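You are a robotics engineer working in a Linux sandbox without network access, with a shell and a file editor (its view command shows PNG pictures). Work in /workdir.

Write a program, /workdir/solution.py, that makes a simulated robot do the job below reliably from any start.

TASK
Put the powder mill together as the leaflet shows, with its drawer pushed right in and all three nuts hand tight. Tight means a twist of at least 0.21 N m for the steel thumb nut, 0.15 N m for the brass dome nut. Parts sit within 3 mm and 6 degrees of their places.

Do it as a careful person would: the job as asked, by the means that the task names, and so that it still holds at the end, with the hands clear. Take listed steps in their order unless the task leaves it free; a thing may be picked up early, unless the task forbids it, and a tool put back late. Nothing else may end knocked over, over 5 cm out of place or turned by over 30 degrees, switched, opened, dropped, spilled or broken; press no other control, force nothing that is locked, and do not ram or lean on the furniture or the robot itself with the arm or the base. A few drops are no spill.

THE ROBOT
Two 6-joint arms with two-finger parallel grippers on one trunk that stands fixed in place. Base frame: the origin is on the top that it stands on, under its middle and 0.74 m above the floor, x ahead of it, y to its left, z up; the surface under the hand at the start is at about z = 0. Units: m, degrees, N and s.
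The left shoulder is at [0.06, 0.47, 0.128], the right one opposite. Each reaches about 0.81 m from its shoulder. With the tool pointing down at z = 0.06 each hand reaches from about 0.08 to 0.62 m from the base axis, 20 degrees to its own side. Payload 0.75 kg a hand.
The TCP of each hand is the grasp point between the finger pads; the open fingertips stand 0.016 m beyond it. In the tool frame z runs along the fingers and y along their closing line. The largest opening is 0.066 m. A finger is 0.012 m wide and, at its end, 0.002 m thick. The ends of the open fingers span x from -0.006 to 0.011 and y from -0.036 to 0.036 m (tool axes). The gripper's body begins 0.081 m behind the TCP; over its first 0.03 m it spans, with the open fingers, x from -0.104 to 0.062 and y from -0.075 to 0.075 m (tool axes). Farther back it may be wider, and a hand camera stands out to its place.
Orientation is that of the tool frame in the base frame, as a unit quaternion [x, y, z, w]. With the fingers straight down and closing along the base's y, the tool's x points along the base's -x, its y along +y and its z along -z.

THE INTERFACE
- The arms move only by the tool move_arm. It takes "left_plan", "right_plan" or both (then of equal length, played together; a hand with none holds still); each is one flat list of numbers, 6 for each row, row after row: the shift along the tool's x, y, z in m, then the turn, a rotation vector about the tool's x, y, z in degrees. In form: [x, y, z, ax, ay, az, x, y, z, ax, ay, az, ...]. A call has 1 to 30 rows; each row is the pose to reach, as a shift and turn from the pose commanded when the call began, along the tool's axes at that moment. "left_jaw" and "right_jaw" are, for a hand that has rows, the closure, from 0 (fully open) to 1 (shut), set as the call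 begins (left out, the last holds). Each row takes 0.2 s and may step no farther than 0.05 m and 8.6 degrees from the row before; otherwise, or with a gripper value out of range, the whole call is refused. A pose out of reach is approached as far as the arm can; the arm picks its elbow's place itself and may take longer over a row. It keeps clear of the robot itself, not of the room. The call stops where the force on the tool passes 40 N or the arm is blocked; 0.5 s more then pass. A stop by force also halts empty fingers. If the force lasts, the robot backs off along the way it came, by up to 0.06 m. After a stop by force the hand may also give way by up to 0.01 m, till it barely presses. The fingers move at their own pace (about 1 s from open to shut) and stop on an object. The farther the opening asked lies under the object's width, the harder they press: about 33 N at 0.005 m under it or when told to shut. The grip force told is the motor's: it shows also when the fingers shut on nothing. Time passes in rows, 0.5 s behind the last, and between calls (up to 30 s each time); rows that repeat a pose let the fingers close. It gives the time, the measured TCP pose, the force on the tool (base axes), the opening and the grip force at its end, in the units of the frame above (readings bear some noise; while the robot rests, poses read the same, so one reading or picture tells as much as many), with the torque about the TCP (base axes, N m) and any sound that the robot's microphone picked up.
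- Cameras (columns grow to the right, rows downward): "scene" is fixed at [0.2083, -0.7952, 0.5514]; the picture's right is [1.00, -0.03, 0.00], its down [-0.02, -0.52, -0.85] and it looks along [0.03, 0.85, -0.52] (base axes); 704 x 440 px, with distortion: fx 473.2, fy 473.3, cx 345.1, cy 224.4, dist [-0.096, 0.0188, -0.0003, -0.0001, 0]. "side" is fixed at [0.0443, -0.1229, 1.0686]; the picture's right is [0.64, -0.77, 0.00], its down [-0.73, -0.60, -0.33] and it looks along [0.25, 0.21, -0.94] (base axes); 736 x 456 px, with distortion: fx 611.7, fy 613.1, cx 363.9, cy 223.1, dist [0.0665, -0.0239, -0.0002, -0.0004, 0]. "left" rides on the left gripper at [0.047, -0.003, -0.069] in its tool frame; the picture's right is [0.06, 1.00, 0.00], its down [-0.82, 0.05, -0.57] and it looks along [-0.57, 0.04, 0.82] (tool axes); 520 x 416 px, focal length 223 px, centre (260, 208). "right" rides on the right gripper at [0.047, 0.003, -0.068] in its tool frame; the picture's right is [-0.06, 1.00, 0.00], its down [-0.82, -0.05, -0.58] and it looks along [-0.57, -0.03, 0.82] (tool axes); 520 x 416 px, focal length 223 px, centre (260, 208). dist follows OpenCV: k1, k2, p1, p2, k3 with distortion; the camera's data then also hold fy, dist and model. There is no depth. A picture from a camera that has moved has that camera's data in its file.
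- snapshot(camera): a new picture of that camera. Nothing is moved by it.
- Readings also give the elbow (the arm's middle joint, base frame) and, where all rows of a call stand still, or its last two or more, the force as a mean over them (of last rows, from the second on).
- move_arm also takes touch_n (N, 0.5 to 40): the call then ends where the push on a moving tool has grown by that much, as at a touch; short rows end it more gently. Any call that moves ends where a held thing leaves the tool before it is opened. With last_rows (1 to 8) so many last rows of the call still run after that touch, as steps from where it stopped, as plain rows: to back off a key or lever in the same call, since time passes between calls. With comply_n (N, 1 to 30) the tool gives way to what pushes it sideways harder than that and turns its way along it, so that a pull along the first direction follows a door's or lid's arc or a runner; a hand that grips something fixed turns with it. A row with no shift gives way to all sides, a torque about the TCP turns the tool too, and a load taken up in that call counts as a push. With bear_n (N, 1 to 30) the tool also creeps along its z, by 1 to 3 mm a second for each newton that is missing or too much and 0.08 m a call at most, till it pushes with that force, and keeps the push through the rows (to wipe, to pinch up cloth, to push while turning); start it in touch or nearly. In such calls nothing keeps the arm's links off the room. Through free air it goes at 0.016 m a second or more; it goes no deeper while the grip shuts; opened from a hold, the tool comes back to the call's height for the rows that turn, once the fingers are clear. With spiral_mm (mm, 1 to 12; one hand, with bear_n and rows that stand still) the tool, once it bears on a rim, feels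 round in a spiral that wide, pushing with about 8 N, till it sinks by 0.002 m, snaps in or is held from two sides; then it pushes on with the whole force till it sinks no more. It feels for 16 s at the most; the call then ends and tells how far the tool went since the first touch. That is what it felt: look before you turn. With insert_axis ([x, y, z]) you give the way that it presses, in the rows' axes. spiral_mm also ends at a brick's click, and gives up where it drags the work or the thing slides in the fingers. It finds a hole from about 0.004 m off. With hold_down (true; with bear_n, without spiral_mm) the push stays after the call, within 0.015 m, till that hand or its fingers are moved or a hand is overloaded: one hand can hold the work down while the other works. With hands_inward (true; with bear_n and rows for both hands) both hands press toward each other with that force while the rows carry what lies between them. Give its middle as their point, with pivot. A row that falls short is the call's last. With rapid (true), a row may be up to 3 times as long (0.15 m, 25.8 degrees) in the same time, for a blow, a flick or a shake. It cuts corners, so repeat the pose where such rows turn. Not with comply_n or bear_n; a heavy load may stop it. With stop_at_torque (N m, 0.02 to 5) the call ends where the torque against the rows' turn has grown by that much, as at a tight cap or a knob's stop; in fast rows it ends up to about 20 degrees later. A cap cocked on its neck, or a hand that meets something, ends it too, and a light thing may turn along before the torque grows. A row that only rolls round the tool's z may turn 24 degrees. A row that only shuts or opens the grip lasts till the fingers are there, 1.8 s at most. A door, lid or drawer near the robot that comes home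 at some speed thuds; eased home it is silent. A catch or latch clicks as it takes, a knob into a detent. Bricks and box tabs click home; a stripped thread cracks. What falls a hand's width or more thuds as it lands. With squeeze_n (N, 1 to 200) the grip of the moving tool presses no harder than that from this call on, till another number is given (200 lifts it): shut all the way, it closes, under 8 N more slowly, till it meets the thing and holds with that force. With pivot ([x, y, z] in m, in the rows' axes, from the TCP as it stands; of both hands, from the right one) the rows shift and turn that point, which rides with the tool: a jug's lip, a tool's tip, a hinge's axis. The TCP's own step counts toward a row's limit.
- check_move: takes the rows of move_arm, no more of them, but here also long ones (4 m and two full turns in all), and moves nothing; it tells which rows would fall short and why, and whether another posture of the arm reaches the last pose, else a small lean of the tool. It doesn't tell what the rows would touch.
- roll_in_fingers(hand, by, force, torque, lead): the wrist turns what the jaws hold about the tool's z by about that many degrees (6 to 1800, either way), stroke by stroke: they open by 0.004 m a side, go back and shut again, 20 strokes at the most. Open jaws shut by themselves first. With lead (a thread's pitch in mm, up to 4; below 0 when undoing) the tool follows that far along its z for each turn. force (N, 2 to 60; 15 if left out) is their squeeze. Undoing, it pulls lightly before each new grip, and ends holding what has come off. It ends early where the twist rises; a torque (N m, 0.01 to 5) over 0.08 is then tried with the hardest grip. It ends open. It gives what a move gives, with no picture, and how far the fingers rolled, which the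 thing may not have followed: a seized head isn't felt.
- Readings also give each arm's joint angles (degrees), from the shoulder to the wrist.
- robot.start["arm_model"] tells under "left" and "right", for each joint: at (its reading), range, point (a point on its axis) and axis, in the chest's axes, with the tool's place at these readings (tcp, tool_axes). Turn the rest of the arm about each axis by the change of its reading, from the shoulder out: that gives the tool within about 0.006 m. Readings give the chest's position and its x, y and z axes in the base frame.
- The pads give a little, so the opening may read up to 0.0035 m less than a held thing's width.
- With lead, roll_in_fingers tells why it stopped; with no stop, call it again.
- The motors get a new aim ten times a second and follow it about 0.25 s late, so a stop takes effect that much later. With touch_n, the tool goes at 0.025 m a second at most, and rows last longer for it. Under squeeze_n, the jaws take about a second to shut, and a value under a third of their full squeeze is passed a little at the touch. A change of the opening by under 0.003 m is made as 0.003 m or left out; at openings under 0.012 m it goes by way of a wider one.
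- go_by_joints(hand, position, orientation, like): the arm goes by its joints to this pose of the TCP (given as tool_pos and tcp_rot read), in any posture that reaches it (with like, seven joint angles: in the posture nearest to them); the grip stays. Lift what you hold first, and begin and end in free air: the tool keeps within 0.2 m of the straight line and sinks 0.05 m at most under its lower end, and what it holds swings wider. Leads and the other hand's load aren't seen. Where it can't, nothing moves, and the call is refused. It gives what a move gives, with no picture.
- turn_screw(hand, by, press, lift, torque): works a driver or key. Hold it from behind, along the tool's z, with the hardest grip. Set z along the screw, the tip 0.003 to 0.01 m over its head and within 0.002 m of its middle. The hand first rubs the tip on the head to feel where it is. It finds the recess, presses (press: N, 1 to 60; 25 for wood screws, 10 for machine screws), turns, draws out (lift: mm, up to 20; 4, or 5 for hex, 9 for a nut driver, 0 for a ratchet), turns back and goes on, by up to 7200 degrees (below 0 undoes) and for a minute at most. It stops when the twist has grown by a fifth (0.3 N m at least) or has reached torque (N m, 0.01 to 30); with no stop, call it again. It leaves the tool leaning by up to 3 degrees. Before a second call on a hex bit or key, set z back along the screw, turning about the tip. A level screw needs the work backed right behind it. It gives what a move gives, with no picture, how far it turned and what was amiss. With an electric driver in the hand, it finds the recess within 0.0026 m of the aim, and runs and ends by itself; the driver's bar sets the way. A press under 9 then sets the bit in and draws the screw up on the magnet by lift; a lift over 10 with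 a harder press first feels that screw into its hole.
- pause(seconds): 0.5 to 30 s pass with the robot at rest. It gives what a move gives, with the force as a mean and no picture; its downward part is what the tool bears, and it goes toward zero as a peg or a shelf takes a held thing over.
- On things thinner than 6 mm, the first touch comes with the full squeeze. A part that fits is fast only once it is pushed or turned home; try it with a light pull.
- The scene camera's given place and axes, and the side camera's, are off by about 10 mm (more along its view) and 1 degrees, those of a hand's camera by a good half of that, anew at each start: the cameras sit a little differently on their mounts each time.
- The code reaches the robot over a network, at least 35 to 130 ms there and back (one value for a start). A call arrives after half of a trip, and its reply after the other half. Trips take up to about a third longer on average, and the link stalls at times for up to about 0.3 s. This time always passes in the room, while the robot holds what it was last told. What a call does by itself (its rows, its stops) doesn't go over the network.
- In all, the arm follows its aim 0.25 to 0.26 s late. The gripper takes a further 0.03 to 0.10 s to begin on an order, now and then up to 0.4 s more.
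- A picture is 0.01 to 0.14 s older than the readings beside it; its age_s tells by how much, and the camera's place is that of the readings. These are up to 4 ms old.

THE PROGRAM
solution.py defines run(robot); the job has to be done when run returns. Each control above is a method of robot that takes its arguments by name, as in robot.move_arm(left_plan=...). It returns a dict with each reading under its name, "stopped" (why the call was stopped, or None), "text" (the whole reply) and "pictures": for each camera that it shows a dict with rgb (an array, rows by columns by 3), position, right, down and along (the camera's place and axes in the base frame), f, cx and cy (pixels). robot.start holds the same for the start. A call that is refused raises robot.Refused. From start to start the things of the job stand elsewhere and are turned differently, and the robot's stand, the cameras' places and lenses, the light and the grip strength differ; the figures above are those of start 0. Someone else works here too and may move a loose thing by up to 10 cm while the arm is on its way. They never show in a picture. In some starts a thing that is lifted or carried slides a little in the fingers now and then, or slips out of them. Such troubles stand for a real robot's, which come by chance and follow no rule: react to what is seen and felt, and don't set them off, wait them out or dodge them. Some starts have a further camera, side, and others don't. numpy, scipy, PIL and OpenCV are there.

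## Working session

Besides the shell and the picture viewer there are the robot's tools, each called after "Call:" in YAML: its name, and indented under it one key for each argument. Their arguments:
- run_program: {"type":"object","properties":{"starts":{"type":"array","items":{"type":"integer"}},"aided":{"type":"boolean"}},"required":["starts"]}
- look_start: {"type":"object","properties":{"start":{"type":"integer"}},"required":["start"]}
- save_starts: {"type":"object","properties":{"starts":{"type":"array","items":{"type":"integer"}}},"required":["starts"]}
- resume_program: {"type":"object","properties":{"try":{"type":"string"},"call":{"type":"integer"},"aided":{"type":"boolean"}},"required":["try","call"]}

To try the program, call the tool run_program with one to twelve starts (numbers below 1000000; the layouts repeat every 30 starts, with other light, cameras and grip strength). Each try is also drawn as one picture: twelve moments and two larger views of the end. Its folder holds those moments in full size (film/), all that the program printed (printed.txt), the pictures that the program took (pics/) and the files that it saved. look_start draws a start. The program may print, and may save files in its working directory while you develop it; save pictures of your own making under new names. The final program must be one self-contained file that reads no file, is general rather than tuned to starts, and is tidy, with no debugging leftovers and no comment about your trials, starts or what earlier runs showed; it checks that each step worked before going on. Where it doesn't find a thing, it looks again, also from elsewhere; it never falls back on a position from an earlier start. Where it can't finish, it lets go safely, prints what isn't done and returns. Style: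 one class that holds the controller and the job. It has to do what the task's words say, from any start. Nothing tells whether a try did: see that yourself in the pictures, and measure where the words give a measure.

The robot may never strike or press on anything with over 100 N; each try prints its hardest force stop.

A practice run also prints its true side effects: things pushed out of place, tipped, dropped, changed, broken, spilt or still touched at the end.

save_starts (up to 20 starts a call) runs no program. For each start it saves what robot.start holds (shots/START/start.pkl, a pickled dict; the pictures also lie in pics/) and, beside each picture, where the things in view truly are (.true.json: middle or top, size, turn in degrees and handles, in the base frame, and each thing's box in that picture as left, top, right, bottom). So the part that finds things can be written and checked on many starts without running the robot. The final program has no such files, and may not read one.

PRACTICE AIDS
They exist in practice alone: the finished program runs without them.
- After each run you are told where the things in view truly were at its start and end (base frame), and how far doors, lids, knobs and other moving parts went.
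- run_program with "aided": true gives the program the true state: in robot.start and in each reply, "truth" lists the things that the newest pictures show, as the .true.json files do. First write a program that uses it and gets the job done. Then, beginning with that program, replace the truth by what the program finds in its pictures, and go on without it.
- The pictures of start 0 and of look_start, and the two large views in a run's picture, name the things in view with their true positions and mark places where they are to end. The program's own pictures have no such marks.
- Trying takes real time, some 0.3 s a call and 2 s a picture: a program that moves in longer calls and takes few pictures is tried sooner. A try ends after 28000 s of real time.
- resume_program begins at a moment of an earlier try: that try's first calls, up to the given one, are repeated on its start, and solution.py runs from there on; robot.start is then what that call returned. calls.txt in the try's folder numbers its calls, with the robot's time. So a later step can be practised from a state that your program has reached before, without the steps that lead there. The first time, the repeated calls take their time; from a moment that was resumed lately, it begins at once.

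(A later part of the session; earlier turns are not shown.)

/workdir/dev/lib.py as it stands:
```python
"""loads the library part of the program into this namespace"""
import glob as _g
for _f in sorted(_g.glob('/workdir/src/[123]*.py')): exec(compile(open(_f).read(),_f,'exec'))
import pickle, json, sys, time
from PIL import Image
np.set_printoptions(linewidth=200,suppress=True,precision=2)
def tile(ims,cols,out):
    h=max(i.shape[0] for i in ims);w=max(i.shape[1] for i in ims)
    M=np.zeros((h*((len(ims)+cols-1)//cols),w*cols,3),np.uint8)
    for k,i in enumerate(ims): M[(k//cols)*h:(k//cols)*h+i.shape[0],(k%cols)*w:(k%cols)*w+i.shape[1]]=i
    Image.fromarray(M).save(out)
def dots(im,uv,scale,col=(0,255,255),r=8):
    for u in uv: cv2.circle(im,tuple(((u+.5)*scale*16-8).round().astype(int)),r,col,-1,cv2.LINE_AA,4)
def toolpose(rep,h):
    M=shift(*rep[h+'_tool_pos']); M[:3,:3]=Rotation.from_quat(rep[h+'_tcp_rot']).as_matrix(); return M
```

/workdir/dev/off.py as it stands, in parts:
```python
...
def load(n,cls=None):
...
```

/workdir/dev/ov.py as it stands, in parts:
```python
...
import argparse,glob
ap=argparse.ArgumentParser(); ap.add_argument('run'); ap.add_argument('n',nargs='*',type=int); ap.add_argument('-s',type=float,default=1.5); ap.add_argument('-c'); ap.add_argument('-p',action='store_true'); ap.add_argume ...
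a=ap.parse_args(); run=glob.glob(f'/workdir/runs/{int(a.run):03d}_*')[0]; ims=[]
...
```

Call:
run_program:
  starts: [30,32,35,41]
  aided: true

```text
start 30: the program ran to its end; ended at 640 s after 384 calls; force stops 1, the hardest at 40 N; side effects: none; picture: runs/024_start30/film.png
truly, at the start (base frame, m): powder drawer middle [0.161, 0.164, 0.017], turned -67.0 degrees; ring burr middle [0.215, 0.397, 0.011], turned -87.0 degrees; burr spindle middle [0.369, 0.305, 0.078], turned -87.0 degrees; brass hopper middle [0.49, 0.28, 0.027], turned 84.0 degrees; green bridge bar middle [0.398, -0.161, 0.006], turned -102.0 degrees; cream spacer collar middle [0.322, -0.353, 0.009], turned -107.0 degrees; red crank middle [0.315, 0.138, 0.022], turned -165.0 degrees; steel thumb nut middle [0.305, -0.085, 0.007], turned 132.0 degrees; steel thumb nut middle [0.228, -0.226, 0.007], turned -22.0 degrees; brass dome nut middle [0.351, -0.272, 0.011], turned 101.0 degrees; mill leaflet middle [0.573, -0.001, 0.133], turned -89.0 degrees; red spring clip middle [0.25, 0.469, 0.016], turned -80.0 degrees; red spring clip middle [0.345, 0.474, 0.016], turned -92.0 degrees
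truly, at the end (base frame, m): powder drawer middle [0.326, 0.027, 0.025], turned -87.0 degrees; ring burr middle [0.215, 0.397, 0.011], turned -87.0 degrees; burr spindle middle [0.369, 0.305, 0.078], turned -87.0 degrees; brass hopper middle [0.49, 0.28, 0.027], turned 84.0 degrees; green bridge bar middle [0.398, -0.161, 0.006], turned -102.0 degrees; cream spacer collar middle [0.322, -0.353, 0.009], turned -107.0 degrees; red crank middle [0.315, 0.138, 0.022], turned -165.0 degrees; steel thumb nut middle [0.305, -0.085, 0.007], turned 132.0 degrees; steel thumb nut middle [0.228, -0.226, 0.007], turned -22.0 degrees; brass dome nut middle [0.351, -0.272, 0.011], turned 101.0 degrees; red spring clip middle [0.25, 0.469, 0.016], turned -80.0 degrees; red spring clip middle [0.345, 0.474, 0.016], turned -92.0 degrees; pale mould half middle [0.301, 0.561, 0.023], turned 8.0 degrees; mould leaflet middle [0.544, 0.749, 0.133], turned -87.0 degrees
far': '1, the hardest at 40 N'}
  #324 move_arm {'stops so far': '1, the hardest at 40 N'}
  #326 move_arm {'stops so far': '1, the hardest at 40 N'}
  #328 move_arm {'stops so far': '1, the hardest at 40 N'}
push the drawer in: not seen: drawer
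  #330 go_by_joints {'stops so far': '1, the hardest at 40 N'}
  #331 go_by_joints {'stops so far': '1, the hardest at 40 N'}
  #332 move_arm {'stops so far': '1, the hardest at 40 N'}
  #334 move_arm {'stops so far': '1, the hardest at 40 N'}
  #336 move_arm {'stops so far': '1, the hardest at 40 N'}
  #338 move_arm {'stops so far': '1, the hardest at 40 N'}
  #340 move_arm {'stops so far': '1, the hardest at 40 N'}
  #342 move_arm {'stops so far': '1, the hardest at 40 N'}
  #344 move_arm {'stops so far': '1, the hardest at 40 N'}
  #346 move_arm {'stops so far': '1, the hardest at 40 N'}
  #348 move_arm {'stops so far': '1, the hardest at 40 N'}
  #350 move_arm {'stops so far': '1, the hardest at 40 N'}
  #352 move_arm {'stops so far': '1, the hardest at 40 N'}
  #354 move_arm {'stops so far': '1, the hardest at 40 N'}
push the drawer in: not seen: drawer
  #356 go_by_joints {'stops so far': '1, the hardest at 40 N'}
  #357 go_by_joints {'stops so far': '1, the hardest at 40 N'}
  #358 move_arm {'stops so far': '1, the hardest at 40 N'}
  #360 move_arm {'stops so far': '1, the hardest at 40 N'}
  #362 move_arm {'stops so far': '1, the hardest at 40 N'}
  #364 move_arm {'stops so far': '1, the hardest at 40 N'}
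  #366 move_arm {'stops so far': '1, the hardest at 40 N'}
  #368 move_arm {'stops so far': '1, the hardest at 40 N'}
  #370 move_arm {'stops so far': '1, the hardest at 40 N'}
  #371 move_arm {'stops so far': '1, the hardest at 40 N'}
  #373 move_arm {'stops so far': '1, the hardest at 40 N'}
  #375 move_arm {'stops so far': '1, the hardest at 40 N'}
  #377 move_arm {'stops so far': '1, the hardest at 40 N'}
  #379 move_arm {'stops so far': '1, the hardest at 40 N'}
  #381 move_arm {'stops so far': '1, the hardest at 40 N'}
push the drawer in: not seen: drawer
===== let go # 382
  #383 go_by_joints {'stops so far': '1, the hardest at 40 N'}
  #384 go_by_joints {'stops so far': '1, the hardest at 40 N'}
Not done: push the drawer in; put in the ring burr; put in the spindle; put in the hopper; put in the bridge bar; put in the thumb nut 1; put in the thumb nut 2; tighten the thumb nut 1; tighten the thumb nut 2; put in the collar; put in the crank; put in the dome nut; tighten the dome nut; clear the hands

start 32: the program ran to its end; ended at 454 s after 273 calls; force stops 0; side effects: none; picture: runs/024_start32/film.png
truly, at the start (base frame, m): powder drawer middle [0.134, -0.027, 0.017], turned -61.0 degrees; ring burr middle [0.322, 0.042, 0.011], turned -147.0 degrees; burr spindle middle [0.346, 0.176, 0.078], turned -86.0 degrees; brass hopper middle [0.44, 0.283, 0.027], turned -1.0 degrees; green bridge bar middle [0.207, -0.223, 0.006], turned -48.0 degrees; cream spacer collar middle [0.15, -0.13, 0.009], turned -96.0 degrees; red crank middle [0.415, -0.107, 0.022], turned -105.0 degrees; steel thumb nut middle [0.287, -0.193, 0.007], turned 0.0 degrees; steel thumb nut middle [0.323, -0.239, 0.007], turned 173.0 degrees; brass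 dome nut middle [0.4, -0.298, 0.011], turned 16.0 degrees; mould leaflet middle [0.511, 0.625, 0.133], turned -86.0 degrees; pale mould half middle [0.273, 0.432, 0.023], turned 9.0 degrees; red spring clip middle [0.318, 0.345, 0.016], turned -91.0 degrees; red spring clip middle [0.224, 0.338, 0.016], turned -79.0 degrees; mill leaflet middle [0.603, -0.105, 0.133], turned -87.0 degrees; dark mould half middle [0.245, 0.781, 0.023], turned 0.0 degrees
truly, at the end (base frame, m): powder drawer middle [0.311, -0.102, 0.025], turned -86.0 degrees; ring burr middle [0.322, 0.042, 0.011], turned -147.0 degrees; burr spindle middle [0.346, 0.176, 0.078], turned -86.0 degrees; brass hopper middle [0.44, 0.283, 0.027], turned -1.0 degrees; green bridge bar middle [0.182, -0.239, 0.006], turned -180.0 degrees; cream spacer collar middle [0.218, 0.042, 0.009], turned -117.0 degrees; red crank middle [0.415, -0.107, 0.022], turned -105.0 degrees; steel thumb nut middle [0.287, -0.193, 0.007], turned 0.0 degrees; steel thumb nut middle [0.323, -0.239, 0.007], turned 173.0 degrees; brass dome nut middle [0.4, -0.298, 0.011], turned 16.0 degrees; pale mould half middle [0.273, 0.432, 0.023], turned 9.0 degrees; red spring clip middle [0.318, 0.345, 0.016], turned -91.0 degrees; red spring clip middle [0.224, 0.338, 0.016], turned -79.0 degrees; mould leaflet middle [0.511, 0.625, 0.133], turned -86.0 degrees; dark mould half middle [0.245, 0.781, 0.023], turned 0.0 degrees
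rawer True a=0.85 s=0.7 n=399 d=[ 0.5  0.8 -0.7  0.  -0.  -0.2]
  #118 fit drawer True a=0.83 s=0.9 n=434 d=[ 0.5 -0.1 -0.4  0.  -0.   0.1]
  taken w 0.0549 true [-174.1  151.9    0. ] y-94 t0 est [-175.9  152.7   -0. ] y-95 t0.0
  #122 fit drawer True a=0.76 s=0.4 n=369 d=[-0.2 -0.2  0.1 -0.2  0.4 -0.3]
     load true [-175.2  151.    21. ] y-94 t1 est [-176.6  151.9   21.4] y-95 t0.5 w 0.0549
  #124 fit drawer True a=0.80 s=0.4 n=371 d=[ 0.1  0.   0.1 -0.1 -0.2  0.1]
     load true [-101.9   -0.2   23. ] y-0 t0 est [-104.3    0.6   23.4] y-0 t0.4 w 0.0549
  #128 fit drawer True a=0.79 s=0.4 n=369 d=[0.1 0.  0.  0.  0.1 0. ]
     load true [-101.9   -1.    11. ] y1 t0 est [-103.7   -0.4   10.9] y0 t0.0 w 0.0549
  press left 0.1 F [0.0, -0.6, 9.5]
  #131 fit drawer True a=0.64 s=0.9 n=230 d=[-0.  -0.1  0.  -0.  -0.5 -0.3]
     load true [-64.7   0.2   8. ] y-0 t0 est [-67.1   0.7   8.6] y-0 t0.3 w 0.0549
== checkpoint 03 call 133 t=189.9
===== push the drawer in # 133
 take drawer right pinch [-59.    0.   18.8] cost 1.1+1.3+2.6
  #135 fit drawer True a=0.81 s=0.5 n=353 d=[ 0.2  0.2  0.  -0.  -0.   0.3]
  #138 fit drawer True a=0.81 s=0.7 n=426 d=[ 0.  -0.   0.1  0.  -0.  -0.1]
  taken w 0.0164 true [-64.7   0.2   8. ] y-0 t0 est [-66.9   1.1   7.7] y-0 t0.0
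  #142 fit drawer True a=0.82 s=0.9 n=432 d=[ 0.6 -0.4  0.4 -0.2 -1.3 -0.5]
     load true [-64.7   0.2   8. ] y-0 t0 est [-66.    0.6   8.4] y-1 t1.3 w 0.0164
  press left -0.4 F [-12.2, -17.8, 4.4]
  #158 fit drawer False a=0.43 s=0.6 n=49 d=[ 0. -0.  0.  0.  0. -0.]
  #158 fit drawer False a=0.45 s=1.1 n=50 d=[ 0. -0.  0.  0.  0. -0.]
  #160 fit drawer False a=0.40 s=0.6 n=47 d=[-0.  0. -0. -0. -0.  0.]
  #160 fit drawer False a=0.36 s=1.2 n=48 d=[-0.  0. -0. -0. -0.  0.]
  #162 fit drawer False a=0.36 s=0.6 n=37 d=[ 0.  0. -0.  0.  0. -0.]
  #162 fit drawer False a=0.35 s=0.7 n=43 d=[ 0.  0. -0.  0.  0. -0.]
  CONFIRM drawer true [-5.6  0.1  8. ] y-0 t0 est [-8.   0.   7.7] y-0 t0.0
push the drawer in: the drawer is not on its seat
push the drawer in: not seen: drawer
push the drawer in: not seen: drawer
push the drawer in: not seen: drawer
push the drawer in: not seen: drawer
===== let go # 271
Not done: push the drawer in; put in the ring burr; put in the spindle; put in the hopper; put in the bridge bar; put in the thumb nut 1; put in the thumb nut 2; tighten the thumb nut 1; tighten the thumb nut 2; put in the collar; put in the crank; put in the dome nut; tighten the dome nut; clear the hands

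start 35: the program ran to its end; ended at 341 s after 259 calls; force stops 0; side effects: none; picture: runs/024_start35/film.png
truly, at the start (base frame, m): powder drawer middle [0.222, 0.017, 0.017], turned -168.0 degrees; ring burr middle [0.368, 0.226, 0.011], turned 62.0 degrees; burr spindle middle [0.356, 0.143, 0.078], turned -83.0 degrees; brass hopper middle [0.409, -0.019, 0.027], turned -49.0 degrees; green bridge bar middle [0.497, -0.446, 0.006], turned -99.0 degrees; cream spacer collar middle [0.225, -0.126, 0.009], turned 116.0 degrees; red crank middle [0.451, -0.286, 0.022], turned 57.0 degrees; steel thumb nut middle [0.294, -0.311, 0.007], turned -167.0 degrees; steel thumb nut middle [0.235, -0.253, 0.007], turned 85.0 degrees; brass dome nut middle [0.405, -0.38, 0.011], turned -109.0 degrees; pale mould half middle [0.27, 0.394, 0.023], turned 12.0 degrees; mould leaflet middle [0.5, 0.599, 0.133], turned -83.0 degrees; red spring clip middle [0.32, 0.31, 0.016], turned -88.0 degrees; red spring clip middle [0.226, 0.298, 0.016], turned -76.0 degrees; dark mould half middle [0.226, 0.742, 0.023], turned 3.0 degrees
truly, at the end (base frame, m): powder drawer middle [0.333, -0.136, 0.025], turned -83.0 degrees; ring burr middle [0.351, -0.135, 0.073], turned 130.0 degrees; burr spindle middle [0.413, 0.242, 0.009], turned 110.0 degrees; brass hopper middle [0.409, -0.019, 0.027], turned -49.0 degrees; green bridge bar middle [0.497, -0.446, 0.006], turned -99.0 degrees; cream spacer collar middle [0.134, -0.04, 0.009], turned -168.0 degrees; red crank middle [0.451, -0.286, 0.022], turned 57.0 degrees; steel thumb nut middle [0.294, -0.311, 0.007], turned -167.0 degrees; steel thumb nut middle [0.235, -0.253, 0.007], turned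 85.0 degrees; brass dome nut middle [0.405, -0.38, 0.011], turned -109.0 degrees; pale mould half middle [0.27, 0.394, 0.023], turned 12.0 degrees; red spring clip middle [0.32, 0.31, 0.016], turned -88.0 degrees; red spring clip middle [0.226, 0.298, 0.016], turned -76.0 degrees; mould leaflet middle [0.5, 0.599, 0.133], turned -83.0 degrees; dark mould half middle [0.226, 0.742, 0.023], turned 3.0 degrees
  #202 fit spindle False a=0.31 s=0.9 n=52 d=[ 0.  0. -0.  0.  0. -0.]
  #202 fit spindle False a=0.25 s=0.8 n=57 d=[ 0.  0. -0.  0.  0. -0.]
     load true [ 14.1 -10.  105. ] y177 t11 est [ -0.1   1.9 103.4] y119 t2.0 w 0.0107
put in the spindle: the spindle is not seen between the fingers
===== let go # 202
  #204 fit spindle False a=0.13 s=1.4 n=52 d=[ 0.  0. -0. -0. -0.  0.]
  #204 fit spindle False a=0.38 s=0.6 n=51 d=[ 0.  0. -0. -0. -0.  0.]
  #204 fit spindle False a=0.23 s=0.8 n=69 d=[ 0.  0. -0. -0. -0.  0.]
     load true [ 14.1 -10.   94. ] y177 t12 est [  0.1   2.4 100.7] y119 t2.3 w 0.0107
let go: the spindle is not seen between the fingers
  #206 fit spindle False a=0.29 s=0.7 n=56 d=[ 0.  0.  0. -0. -0.  0.]
  #206 fit spindle False a=0.28 s=1.1 n=61 d=[ 0.  0.  0. -0. -0.  0.]
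  #206 fit spindle False a=0.26 s=0.8 n=65 d=[ 0.  0.  0. -0. -0.  0.]
     load true [ 14. -11.  88.] y176 t12 est [ 0.1  2.4 96.6] y119 t2.5 w 0.0107
let go: the spindle is not seen between the fingers
  #208 fit spindle False a=0.25 s=0.9 n=72 d=[ 0.  0.  0.  0.  0. -0.]
  #208 fit spindle True a=0.55 s=0.9 n=47 d=[ 4.8 -0.5 -3.  -1.4 -1.7  5.9]
     load true [ 14.1 -10.   89. ] y176 t12 est [-1.6  8.6 90.7] y125 t5.3 w 0.0107
  #211 fit spindle False a=-0.03 s=2.4 n=56 d=[-0.  0.  0. -0. -0.  0.]
  #211 fit spindle False a=0.06 s=3.5 n=70 d=[-0.  0.  0. -0. -0.  0.]
  #211 fit spindle True a=0.56 s=3.5 n=48 d=[-27.    1.7  -1.8   0.1   6.7 -12.1]
     load true [ 34.2 367.4  27. ] y44 t26 est [ 49.7 371.1  23.1] y-19 t5.0 w 0.0096
  #216 fit spindle True a=0.47 s=0.7 n=53 d=[ 0.8 -0.2 -0.9 -0.  -0.4  0.2]
     load true [ 49.5 360.5  14. ] y55 t21 est [ 72.1 366.   12.3] y-7 t0.7 w 0.0096
  #221 fit spindle True a=0.51 s=0.8 n=50 d=[-1.3 -0.1  0.4 -0.1  0.6 -0.5]
     load true [ 47.4 359.7  16. ] y55 t21 est [ 68.6 364.9  14.7] y-8 t0.4 w 0.0096
  #226 fit spindle True a=0.54 s=1.5 n=44 d=[-2.2 -0.3  0.5 -0.1  1.2 -0.6]
     load true [ 49.5 360.5  16. ] y56 t21 est [ 69.4 365.6  15.5] y-8 t0.9 w 0.0096
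  press left -2.5 F [-14.8, 7.6, -0.9]
 located hopper[415. -16.] bridge bar[ 505. -444.] thumb nut 1[ 243. -251.] thumb nut 2[ 301. -308.] collar[140. -37.] crank[ 438. -315.] dome nut[ 412. -377.]
Not done: put in the spindle; put in the hopper; put in the bridge bar; put in the thumb nut 1; put in the thumb nut 2; tighten the thumb nut 1; tighten the thumb nut 2; put in the collar; put in the crank; put in the dome nut; tighten the dome nut; clear the hands

start 41: the program ran to its end; ended at 1982 s after 1615 calls; force stops 0; side effects: none; picture: runs/024_start41/film.png
truly, at the start (base frame, m): powder drawer middle [0.181, 0.117, 0.017], turned -2.0 degrees; ring burr middle [0.166, 0.292, 0.011], turned -97.0 degrees; burr spindle middle [0.39, 0.231, 0.078], turned -103.0 degrees; brass hopper middle [0.337, 0.094, 0.027], turned -113.0 degrees; green bridge bar middle [0.142, -0.176, 0.006], turned -127.0 degrees; cream spacer collar middle [0.353, -0.09, 0.009], turned 164.0 degrees; red crank middle [0.419, -0.06, 0.022], turned -113.0 degrees; steel thumb nut middle [0.384, -0.157, 0.007], turned 65.0 degrees; steel thumb nut middle [0.287, -0.161, 0.007], turned -49.0 degrees; brass dome nut middle [0.271, -0.36, 0.011], turned -1.0 degrees; mill leaflet middle [0.562, -0.088, 0.133], turned -105.0 degrees; red spring clip middle [0.412, 0.401, 0.016], turned -108.0 degrees; red spring clip middle [0.32, 0.422, 0.016], turned -96.0 degrees; pale mould half middle [0.394, 0.497, 0.023], turned -8.0 degrees
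truly, at the end (base frame, m): powder drawer middle [0.273, -0.024, 0.025], turned -103.0 degrees; ring burr middle [0.29, -0.028, 0.073], turned -110.0 degrees; burr spindle middle [0.29, -0.028, 0.12], turned -133.0 degrees; brass hopper middle [0.29, -0.029, 0.097], turned 19.0 degrees; green bridge bar middle [0.29, -0.027, 0.136], turned -103.0 degrees; cream spacer collar middle [0.353, -0.09, 0.009], turned 164.0 degrees; red crank middle [0.419, -0.06, 0.022], turned -113.0 degrees; steel thumb nut middle [0.278, -0.079, 0.157], turned -110.0 degrees; steel thumb nut middle [0.301, 0.023, 0.149], turned -137.0 degrees; brass dome nut middle [0.271, -0.36, 0.011], turned -1.0 degrees; mill leaflet middle [0.562, -0.088, 0.133], turned -105.0 degrees; red spring clip middle [0.412, 0.401, 0.016], turned -108.0 degrees; red spring clip middle [0.32, 0.422, 0.016], turned -96.0 degrees
2. ] y-124 t0 est [  0.  52. 142.] y0 t0.0
  #1567 move_arm {'stopped': 'stopped in row 3 (left hand): the torque grew by the amount asked; the commanded pose is now the measured one', 'stopped in row 3 (left hand)': 'the torque grew by the amount asked; the commanded pose is now the measured one'}
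    twist -0.45 wound -146 w 0.0266 tcp [ -0.1  54.4 158.1]
    twist -0.30 wound -141 w 0.027 tcp [  0.1  54.5 158.1]
    twist -0.24 wound -136 w 0.027 tcp [  0.3  54.6 158.2]
    twist -0.20 wound -130 w 0.027 tcp [  0.4  54.9 158.2]
    twist -0.11 wound -125 w 0.0266 tcp [  0.7  55.  158.2]
    twist -0.28 wound -121 w 0.0263 tcp [  1.   55.2 158.2]
    twist -0.36 wound -116 w 0.0266 tcp [  1.7  55.7 158.2]
    twist -0.34 wound -111 w 0.027 tcp [  2.3  55.9 158.2]
  DRAWN 0.00 idle 0.05
   regrip w 0.0266 true [  0.1  52.3 142. ] y-124 t0 est [  0.  52. 142.] y-0 t0.0
  #1585 move_arm {'stopped': 'stopped in row 3 (left hand): the torque grew by the amount asked; the commanded pose is now the measured one', 'stopped in row 3 (left hand)': 'the torque grew by the amount asked; the commanded pose is now the measured one'}
    twist -0.34 wound -146 w 0.0266 tcp [  0.3  53.1 158.5]
    twist -0.31 wound -141 w 0.027 tcp [  0.3  53.1 158.5]
    twist -0.18 wound -136 w 0.027 tcp [  0.4  53.3 158.5]
    twist -0.17 wound -130 w 0.027 tcp [  0.5  53.2 158.5]
    twist -0.03 wound -125 w 0.0266 tcp [  0.8  53.6 158.6]
    twist -0.26 wound -121 w 0.0263 tcp [  0.8  53.3 158.6]
    twist -0.39 wound -116 w 0.0263 tcp [  0.4  52.6 158.5]
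    twist -0.38 wound -111 w 0.0266 tcp [ -0.1  51.5 158.5]
    twist -0.17 wound -105 w 0.0266 tcp [ -1.2  50.4 158.9]
  DRAWN 0.00 idle 0.05
   regrip w 0.0266 true [  0.1  52.3 142. ] y-125 t0 est [  0.  52. 142.] y-0 t0.0
  #1602 move_arm {'stopped': 'stopped in row 3 (left hand): the torque grew by the amount asked; the commanded pose is now the measured one', 'stopped in row 3 (left hand)': 'the torque grew by the amount asked; the commanded pose is now the measured one'}
    twist -0.02 wound -145 w 0.0252 tcp [  0.6  46.1 162.5]
    twist -0.07 wound -140 w 0.0244 tcp [  0.1  45.3 162.9]
  DRAWN 0.00 idle 0.05
   regrip w 0.027 true [  0.1  52.3 142. ] y-124 t0 est [  0.  52. 142.] y-0 t0.0
tighten the thumb nut 1: the thumb nut 1 does not get tight
===== let go # 1611
Not done: tighten the thumb nut 1; tighten the thumb nut 2; put in the collar; put in the crank; put in the dome nut; tighten the dome nut; clear the hands
```

```bash
cd /workdir/runs; grep -v "stops so far': '1, the hardest at 40 N'}$" 024_start30/printed.txt | cut -c1-190 | head -70
```

```text
===== find the cameras # 0
  #2 fit fingers True a=0.83 s=1.2 n=260 d=[ 0.6  3.3  2.2 -0.4  0.1 -0.1]
  #4 fit fingers True a=0.88 s=2.3 n=239 d=[-10.5  -1.7   7.7  -0.3  -0.1   0.7]
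== checkpoint 01 call 4 t=1.8
===== look over the bench # 4
 located stand[370. 303.] drawer[171. 167.] ring burr[216. 397.] hopper[492. 278.] bridge bar[ 397. -163.] thumb nut 1[304. -86.] thumb nut 2[ 227. -229.] collar[ 320. -355.] crank[352. 147.
== checkpoint 02 call 30 t=36.3
===== start the drawer # 30
 take drawer left pinch [-20.   0.  24.] cost 0.0+0.9+1.4
  #32 fit drawer True a=0.81 s=0.7 n=405 d=[-0.7  0.9 -0.5  0.   0.  -0.1]
  #34 fit drawer True a=0.76 s=0.8 n=437 d=[ 0.2  0.3  0.3 -0.   0.  -0. ]
  taken w 0.0548 true [-166.   147.1    0. ] y21 t0 est [-165.8  149.6   -0. ] y20 t0.0
  #38 fit drawer True a=0.75 s=0.4 n=370 d=[-0.2  0.2  0.  -0.1  0.1  0.5]
     load true [-168.   147.3   28. ] y21 t0 est [-167.2  149.4   27.3] y20 t0.2 w 0.0548
  #40 fit drawer True a=0.70 s=0.9 n=366 d=[ 0.5  0.   0.5 -0.   0.1  0. ]
     load true [-104.9   -0.3   17. ] y0 t0 est [-104.2    0.6   17.7] y-0 t0.2 w 0.0548
  #45 fit drawer True a=0.72 s=0.4 n=367 d=[ 0.1  0.   0.1  0.   0.1 -0. ]
     load true [-105.9    0.7   10. ] y0 t1 est [-104.5    1.2   10.3] y0 t0.3 w 0.0548
  press left 0.1 F [1.3, -2.7, 8.5]
  #47 move_arm {'stopped': 'stopped in row 13 (left hand): the force on the tool passed its limit at 40 N (the readings are from after the stop); the commanded pose is now the measured one',
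start the drawer: the left arm fell short: stopped in row 13 (left hand): the force on the tool passed its limit at 40 N (the readings are from after the stop); the commanded pose is now the
  #51 fit drawer False a=0.15 s=1.5 n=374 d=[ 0. -0.  0. -0.  0. -0.]
  #51 fit drawer True a=0.56 s=4.6 n=424 d=[ -8.9  -0.1 -10.5  -0.3  28.   -0.1]
     load true [-99.2  -5.6 201. ] y0 t30 est [-103.4   -4.8  220.2] y0 t29.8 w 0.0548
  #53 fit drawer True a=0.64 s=2.9 n=434 d=[-1.8  0.5  0.4  1.  -0.1  0.1]
     load true [-149.6  255.4   20. ] y117 t0 est [-152.7  260.1   20.8] y117 t0.9 w 0.0548
  #56 fit drawer True a=0.65 s=0.7 n=436 d=[-0.1  0.2  0.   0.4 -0.1  0.1]
     load true [-148.6  256.4   14. ] y117 t1 est [-150.7  261.5   14.7] y117 t0.5 w 0.0548
  press left 0.3 F [0.2, -5.2, 12.0]
 located drawer[183. 276.] ring burr[217. 397.] hopper[493. 278.] bridge bar[ 397. -164.] thumb nut 1[ 227. -229.] thumb nut 2[305. -87.] collar[ 320. -355.] crank[352. 146.] dome nut[ 350. 
 take drawer left pinch [-20.   0.  24.] cost 0.0+0.7+1.4
  #89 fit drawer True a=0.81 s=0.9 n=422 d=[ 0.7  0.1 -0.4  0.   0.1  0.4]
  #91 fit drawer True a=0.79 s=0.4 n=433 d=[-0.1  0.  -0.   0.   0.  -0.1]
  taken w 0.0548 true [-148.6  255.4    0. ] y117 t0 est [-149.4  257.9    0. ] y117 t0.0
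  #96 fit drawer True a=0.73 s=0.4 n=368 d=[-0.  -0.  -0.1  0.3  0.1 -0.6]
     load true [-149.6  256.4   29. ] y117 t1 est [-150.1  258.8   28.8] y117 t0.5 w 0.0548
  #98 fit drawer True a=0.68 s=2.2 n=377 d=[-1.2  0.  -1.6 -0.2  3.7  0.4]
     load true [-103.9   -0.4    9. ] y0 t3 est [-104.7    0.4   11.2] y0 t3.5 w 0.0548
  #103 fit drawer True a=0.71 s=0.4 n=378 d=[-0.  -0.  -0.  -0.  -0.   0.1]
     load true [-105.9    0.7    9. ] y0 t1 est [-105.1    1.1    8.6] y0 t0.6 w 0.0548
  #108 fit drawer True a=0.73 s=0.3 n=380 d=[-0.  -0.  -0.  -0.1 -0.1  0. ]
     load true [-105.9   -0.3   10. ] y0 t0 est [-105.3    0.3    9.9] y-0 t0.3 w 0.0548
  #113 fit drawer True a=0.71 s=0.3 n=379 d=[-0.  -0.  -0.  -0.1 -0.1 -0. ]
     load true [-104.9   -0.3   13. ] y0 t0 est [-103.6   -0.2   12.6] y-0 t0.1 w 0.0548
  press left 3.4 F [2.1, -7.2, 4.3]
  #116 fit drawer True a=0.68 s=2.7 n=370 d=[ 1.7  0.1  2.1 -0.2 -4.9  0.4]
     load true [-98.1  -3.7   8. ] y0 t3 est [-96.4  -4.   11.5] y-0 t2.5 w 0.0548
start the drawer: the drawer catches at the opening
  #120 fit drawer True a=0.66 s=0.6 n=365 d=[-0.1  0.  -0.  -0.1 -0.4  0.1]
     load true [-98.9  -0.7 237. ] y0 t4 est [-96.7  -0.5 241.1] y0 t3.1 w 0.0548
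  #122 fit drawer True a=0.74 s=0.8 n=364 d=[-0.2  0.1 -0.   0.1 -0.5  0.1]
     load true [-148.6  258.3   26. ] y118 t0 est [-149.5  259.4   26.8] y117 t0.4 w 0.0548
  #127 fit drawer True a=0.74 s=0.5 n=367 d=[ 0.1 -0.   0.   0.1  0.1 -0.1]
     load true [-149.4  259.4   13. ] y117 t0 est [-150.2  261.6   13.7] y117 t0.2 w 0.0548
  press left -0.1 F [3.3, -2.8, 14.7]
 located drawer[180. 279.] ring burr[216. 397.] hopper[493. 278.] bridge bar[ 397. -164.] thumb nut 1[ 227. -229.] thumb nut 2[304. -87.] collar[ 320. -356.] crank[352. 146.] dome nut[ 350. 
 take drawer left pinch [-20.   0.  24.] cost 0.0+0.7+1.4
  #160 fit drawer True a=0.83 s=1.0 n=394 d=[ 1.   0.  -0.4 -0.   0.1  0.1]
  #163 fit drawer True a=0.78 s=0.7 n=437 d=[-0.2 -0.3  0.   0.   0.  -0.2]
  taken w 0.0548 true [-149.4  259.4    0. ] y117 t0 est [-149.9  262.2    0. ] y117 t0.0
  #170 fit drawer True a=0.77 s=1.7 n=379 d=[-1.5  0.1 -1.8  0.3  3.5 -0. ]
     load true [-150.4  259.5   25. ] y117 t4 est [-150.3  260.6   27.3] y117 t3.5 w 0.0548
  #172 fit drawer True a=0.73 s=0.6 n=382 d=[ 0.1 -0.1  0.1 -0.3  0.1 -0. ]
     load true [-105.    -1.3   18. ] y0 t0 est [-104.4   -0.6   18.1] y0 t0.3 w 0.0548
  #177 fit drawer True a=0.73 s=0.3 n=384 d=[-0.  -0.   0.  -0.1 -0.   0. ]
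     load true [-106.    -1.3   10. ] y0 t0 est [-105.    -0.2    9.9] y-0 t0.3 w 0.0548
  press left -0.3 F [0.9, -12.5, 13.2]
  #180 fit drawer True a=0.70 s=2.3 n=371 d=[ 1.7  0.1  1.9 -0.1 -4.3  0.3]
     load true [-98.   -2.7   6. ] y0 t2 est [-96.6  -2.1   8.3] y-0 t1.9 w 0.0548
start the drawer: the drawer catches at the opening
```

```bash
cd /workdir/runs; sed -n '/===== put in the spindle/,$p' 024_start35/printed.txt | cut -c1-170 | head -40; grep -E "^(start|push|put|tigh|let|look)|CONFIRM|=====" 024_start35/printed.txt 024_start41/printed.txt -h | cut -c1-150
```

```text
===== put in the spindle # 171
 take spindle left pinch [  0.   0. 119.] cost 2.5+1.3+1.3
  #174 fit spindle True a=0.61 s=2.2 n=79 d=[0.3 0.8 0.4 0.2 0.5 0.1]
  #176 fit spindle True a=0.57 s=2.1 n=93 d=[-0.1 -0.1  0.5  0.1  0.3  0.1]
  taken w 0.0107 true [ 40.1 276.    8. ] y-90 t1 est [ 37.2 276.2   7.5] y-150 t0.0
  #181 fit spindle True a=0.54 s=2.4 n=82 d=[-2.2  2.1 -1.4  1.   0.1 -0. ]
     load true [ 39.1 276.1  32. ] y-90 t0 est [ 38.4 276.   30.2] y-150 t0.4 w 0.0107
  #183 fit spindle False a=0.34 s=1.1 n=84 d=[ 0. -0. -0.  0.  0.  0.]
  #183 fit spindle False a=0.40 s=2.5 n=88 d=[ 0. -0. -0.  0.  0.  0.]
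  #183 fit spindle True a=0.57 s=3.6 n=60 d=[8.2 8.5 0.6 4.2 4.6 0.1]
     load true [ 4.6  3.3 95. ] y-180 t1 est [-7.1  7.3 95.6] y121 t5.8 w 0.0107
  #188 fit spindle False a=0.44 s=5.4 n=64 d=[ 0.  0.  0.  0. -0. -0.]
  #188 fit spindle False a=0.43 s=3.0 n=58 d=[ 0.  0.  0.  0. -0. -0.]
  #188 fit spindle True a=0.46 s=1.7 n=54 d=[1.4 6.5 4.2 2.1 0.9 2.8]
     load true [11.1 -9.6 90. ] y-180 t6 est [-5.3 -1.5 95.1] y123 t2.6 w 0.0107
  #193 fit spindle False a=0.30 s=2.7 n=47 d=[-0. -0.  0.  0.  0.  0.]
  #193 fit spindle False a=0.34 s=1.7 n=47 d=[-0. -0.  0.  0.  0.  0.]
  #193 fit spindle False a=0.38 s=1.4 n=43 d=[-0. -0.  0.  0.  0.  0.]
     load true [13.1 -9.8 75. ] y177 t10 est [-1.6  1.8 79.2] y120 t1.1 w 0.0107
put in the spindle: the spindle is not seen between the fingers
  #196 fit spindle False a=0.38 s=2.0 n=45 d=[ 0. -0.  0.  0. -0. -0.]
  #196 fit spindle False a=0.40 s=2.0 n=50 d=[ 0. -0.  0.  0. -0. -0.]
  #196 fit spindle False a=0.39 s=1.0 n=64 d=[ 0. -0.  0.  0. -0. -0.]
     load true [ 13.1  -9.8 119. ] y177 t10 est [ -0.3   0.8 123.6] y120 t0.5 w 0.0107
put in the spindle: the spindle is not seen between the fingers
  #198 fit spindle False a=0.35 s=1.1 n=65 d=[-0. -0. -0.  0.  0.  0.]
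  #198 fit spindle False a=0.30 s=1.6 n=59 d=[-0. -0. -0.  0.  0.  0.]
  #198 fit spindle False a=0.36 s=1.2 n=53 d=[-0. -0. -0.  0.  0.  0.]
     load true [ 13.1  -9.8 116. ] y177 t10 est [ -0.6   1.  120.2] y120 t0.8 w 0.0107
put in the spindle: the spindle is not seen between the fingers
  #200 fit spindle False a=0.34 s=0.8 n=54 d=[ 0.  0.  0. -0.  0.  0.]
  #200 fit spindle False a=0.26 s=1.1 n=50 d=[ 0.  0.  0. -0.  0.  0.]
  #200 fit spindle False a=0.32 s=0.7 n=51 d=[ 0.  0.  0. -0.  0.  0.]
     load true [ 14.1 -10.  104. ] y177 t11 est [ -0.4   1.2 109.6] y120 t1.5 w 0.0107
put in the spindle: the spindle is not seen between the fingers
  #202 fit spindle False a=0.23 s=1.0 n=69 d=[ 0.  0. -0.  0.  0. -0.]
  #202 fit spindle False a=0.31 s=0.9 n=52 d=[ 0.  0. -0.  0.  0. -0.]
  #202 fit spindle False a=0.25 s=0.8 n=57 d=[ 0.  0. -0.  0.  0. -0.]
     load true [ 14.1 -10.  105. ] y177 t11 est [ -0.1   1.9 103.4] y119 t2.0 w 0.0107
put in the spindle: the spindle is not seen between the fingers
===== find the cameras # 0
===== look over the bench # 4
===== start the drawer # 29
===== push the drawer in # 90
  CONFIRM drawer true [-8.1  0.9  8. ] y0 t0 est [-8.   0.   7.7] y-0 t0.0
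===== put in the ring burr # 114
  CONFIRM ring burr true [ 1.2 -0.3 62. ] y123 t0 est [-0.  0. 62.] y-60 t0.0
===== put in the spindle # 171
put in the spindle: the spindle is not seen between the fingers
put in the spindle: the spindle is not seen between the fingers
put in the spindle: the spindle is not seen between the fingers
put in the spindle: the spindle is not seen between the fingers
put in the spindle: the spindle is not seen between the fingers
===== let go # 202
let go: the spindle is not seen between the fingers
let go: the spindle is not seen between the fingers
===== find the cameras # 0
===== look over the bench # 4
===== start the drawer # 29
===== push the drawer in # 71
  CONFIRM drawer true [-7.9  0.2  8. ] y0 t0 est [-8.  -0.   7.7] y0 t0.0
===== put in the ring burr # 102
  CONFIRM ring burr true [ 0.8  0.1 62. ] y-98 t0 est [ 0. -0. 62.] y-60 t0.0
===== put in the spindle # 156
  CONFIRM spindle true [ 0.8  0.1 50. ] y-120 t0 est [-0.  0. 50.] y-60 t0.0
===== put in the hopper # 215
  CONFIRM hopper true [ 1.1 -0.8 70. ] y32 t0 est [ 0. -0. 70.] y135 t0.0
===== put in the bridge bar # 258
  CONFIRM bridge bar true [  0.6   1.1 130. ] y-90 t0 est [  0.   0. 130.] y90 t0.0
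===== put in the thumb nut 1 # 307
  CONFIRM thumb nut 1 true [  0.1  52.3 149. ] y-93 t0 est [  0.  52. 149.] y-120 t0.0
===== put in the thumb nut 2 # 332
put in the thumb nut 2: the thumb nut 2 is not seen between the fingers
  CONFIRM thumb nut 2 true [  0.6 -52.2 150. ] y-97 t0 est [  0. -52. 149.] y75 t0.0
===== tighten the thumb nut 1 # 418
tighten the thumb nut 1: the thumb nut 1 does not get tight
tighten the thumb nut 1: the thumb nut 1 does not get tight
tighten the thumb nut 1: the thumb nut 1 does not get tight
tighten the thumb nut 1: the thumb nut 1 does not get tight
tighten the thumb nut 1: the thumb nut 1 does not get tight
===== let go # 1611
```

```bash
cd /workdir/dev; cat ov.py; cat > ovs.py <<'E'
"""ovs.py run n n n... : overlays, plain beside marked"""
import sys,pickle,numpy as np,cv2
from lib import tile,dots
run=sys.argv[1]; ims=[]; sc=float(sys.argv[2])
for n in sys.argv[3:]:
    d=pickle.load(open(f'/workdir/runs/{run}/ov/{int(n):04d}.pkl','rb')); im=cv2.resize(d['rgb'],None,fx=sc,fy=sc,interpolation=cv2.INTER_CUBIC)
    dots(im,d['edges'],sc,r=int(9)); cv2.putText(im,n,(5,20),0,.7,(255,255,0),2); ims.append(im)
tile(ims,max(1,int(1600/520/sc)),'/workdir/tmp/a.png')
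E
python ovs.py 024_start35 1.5 176 181 183 188
```

```text
"""ov.py run n1 n2 ... [-s scale] [-c x0,y0,x1,y1] [-n no dots] [-k cols]"""
from lib import *
import argparse,glob
ap=argparse.ArgumentParser(); ap.add_argument('run'); ap.add_argument('n',nargs='*',type=int); ap.add_argument('-s',type=float,default=1.5); ap.add_argument('-c'); ap.add_argument('-p',action='store_true'); ap.add_argument('-k',type=int,default=0); ap.add_argument('-o',default='/workdir/tmp/a.png')
a=ap.parse_args(); run=glob.glob(f'/workdir/runs/{int(a.run):03d}_*')[0]; ims=[]
for f in ([f'{run}/ov/{n:04d}.pkl' for n in a.n] or sorted(glob.glob(run+'/ov/*.pkl'))):
    d=pickle.load(open(f,'rb')); x0,y0,x1,y1=map(int,a.c.split(',')) if a.c else (0,0,520,416)
    im=cv2.resize((255*(d['rgb'][y0:y1,x0:x1]/255.)**.8).astype(np.uint8),None,fx=a.s,fy=a.s,interpolation=cv2.INTER_CUBIC)
    if not a.p: dots(im,d['edges']-[x0,y0],a.s,r=8)
    cv2.putText(im,f[-8:-4]+d['arm'][0],(3,14),0,.5,(255,255,0),1); ims.append(im)
tile(ims,a.k or min(len(ims),max(1,int(1650/ims[0].shape[1]))),a.o)
```

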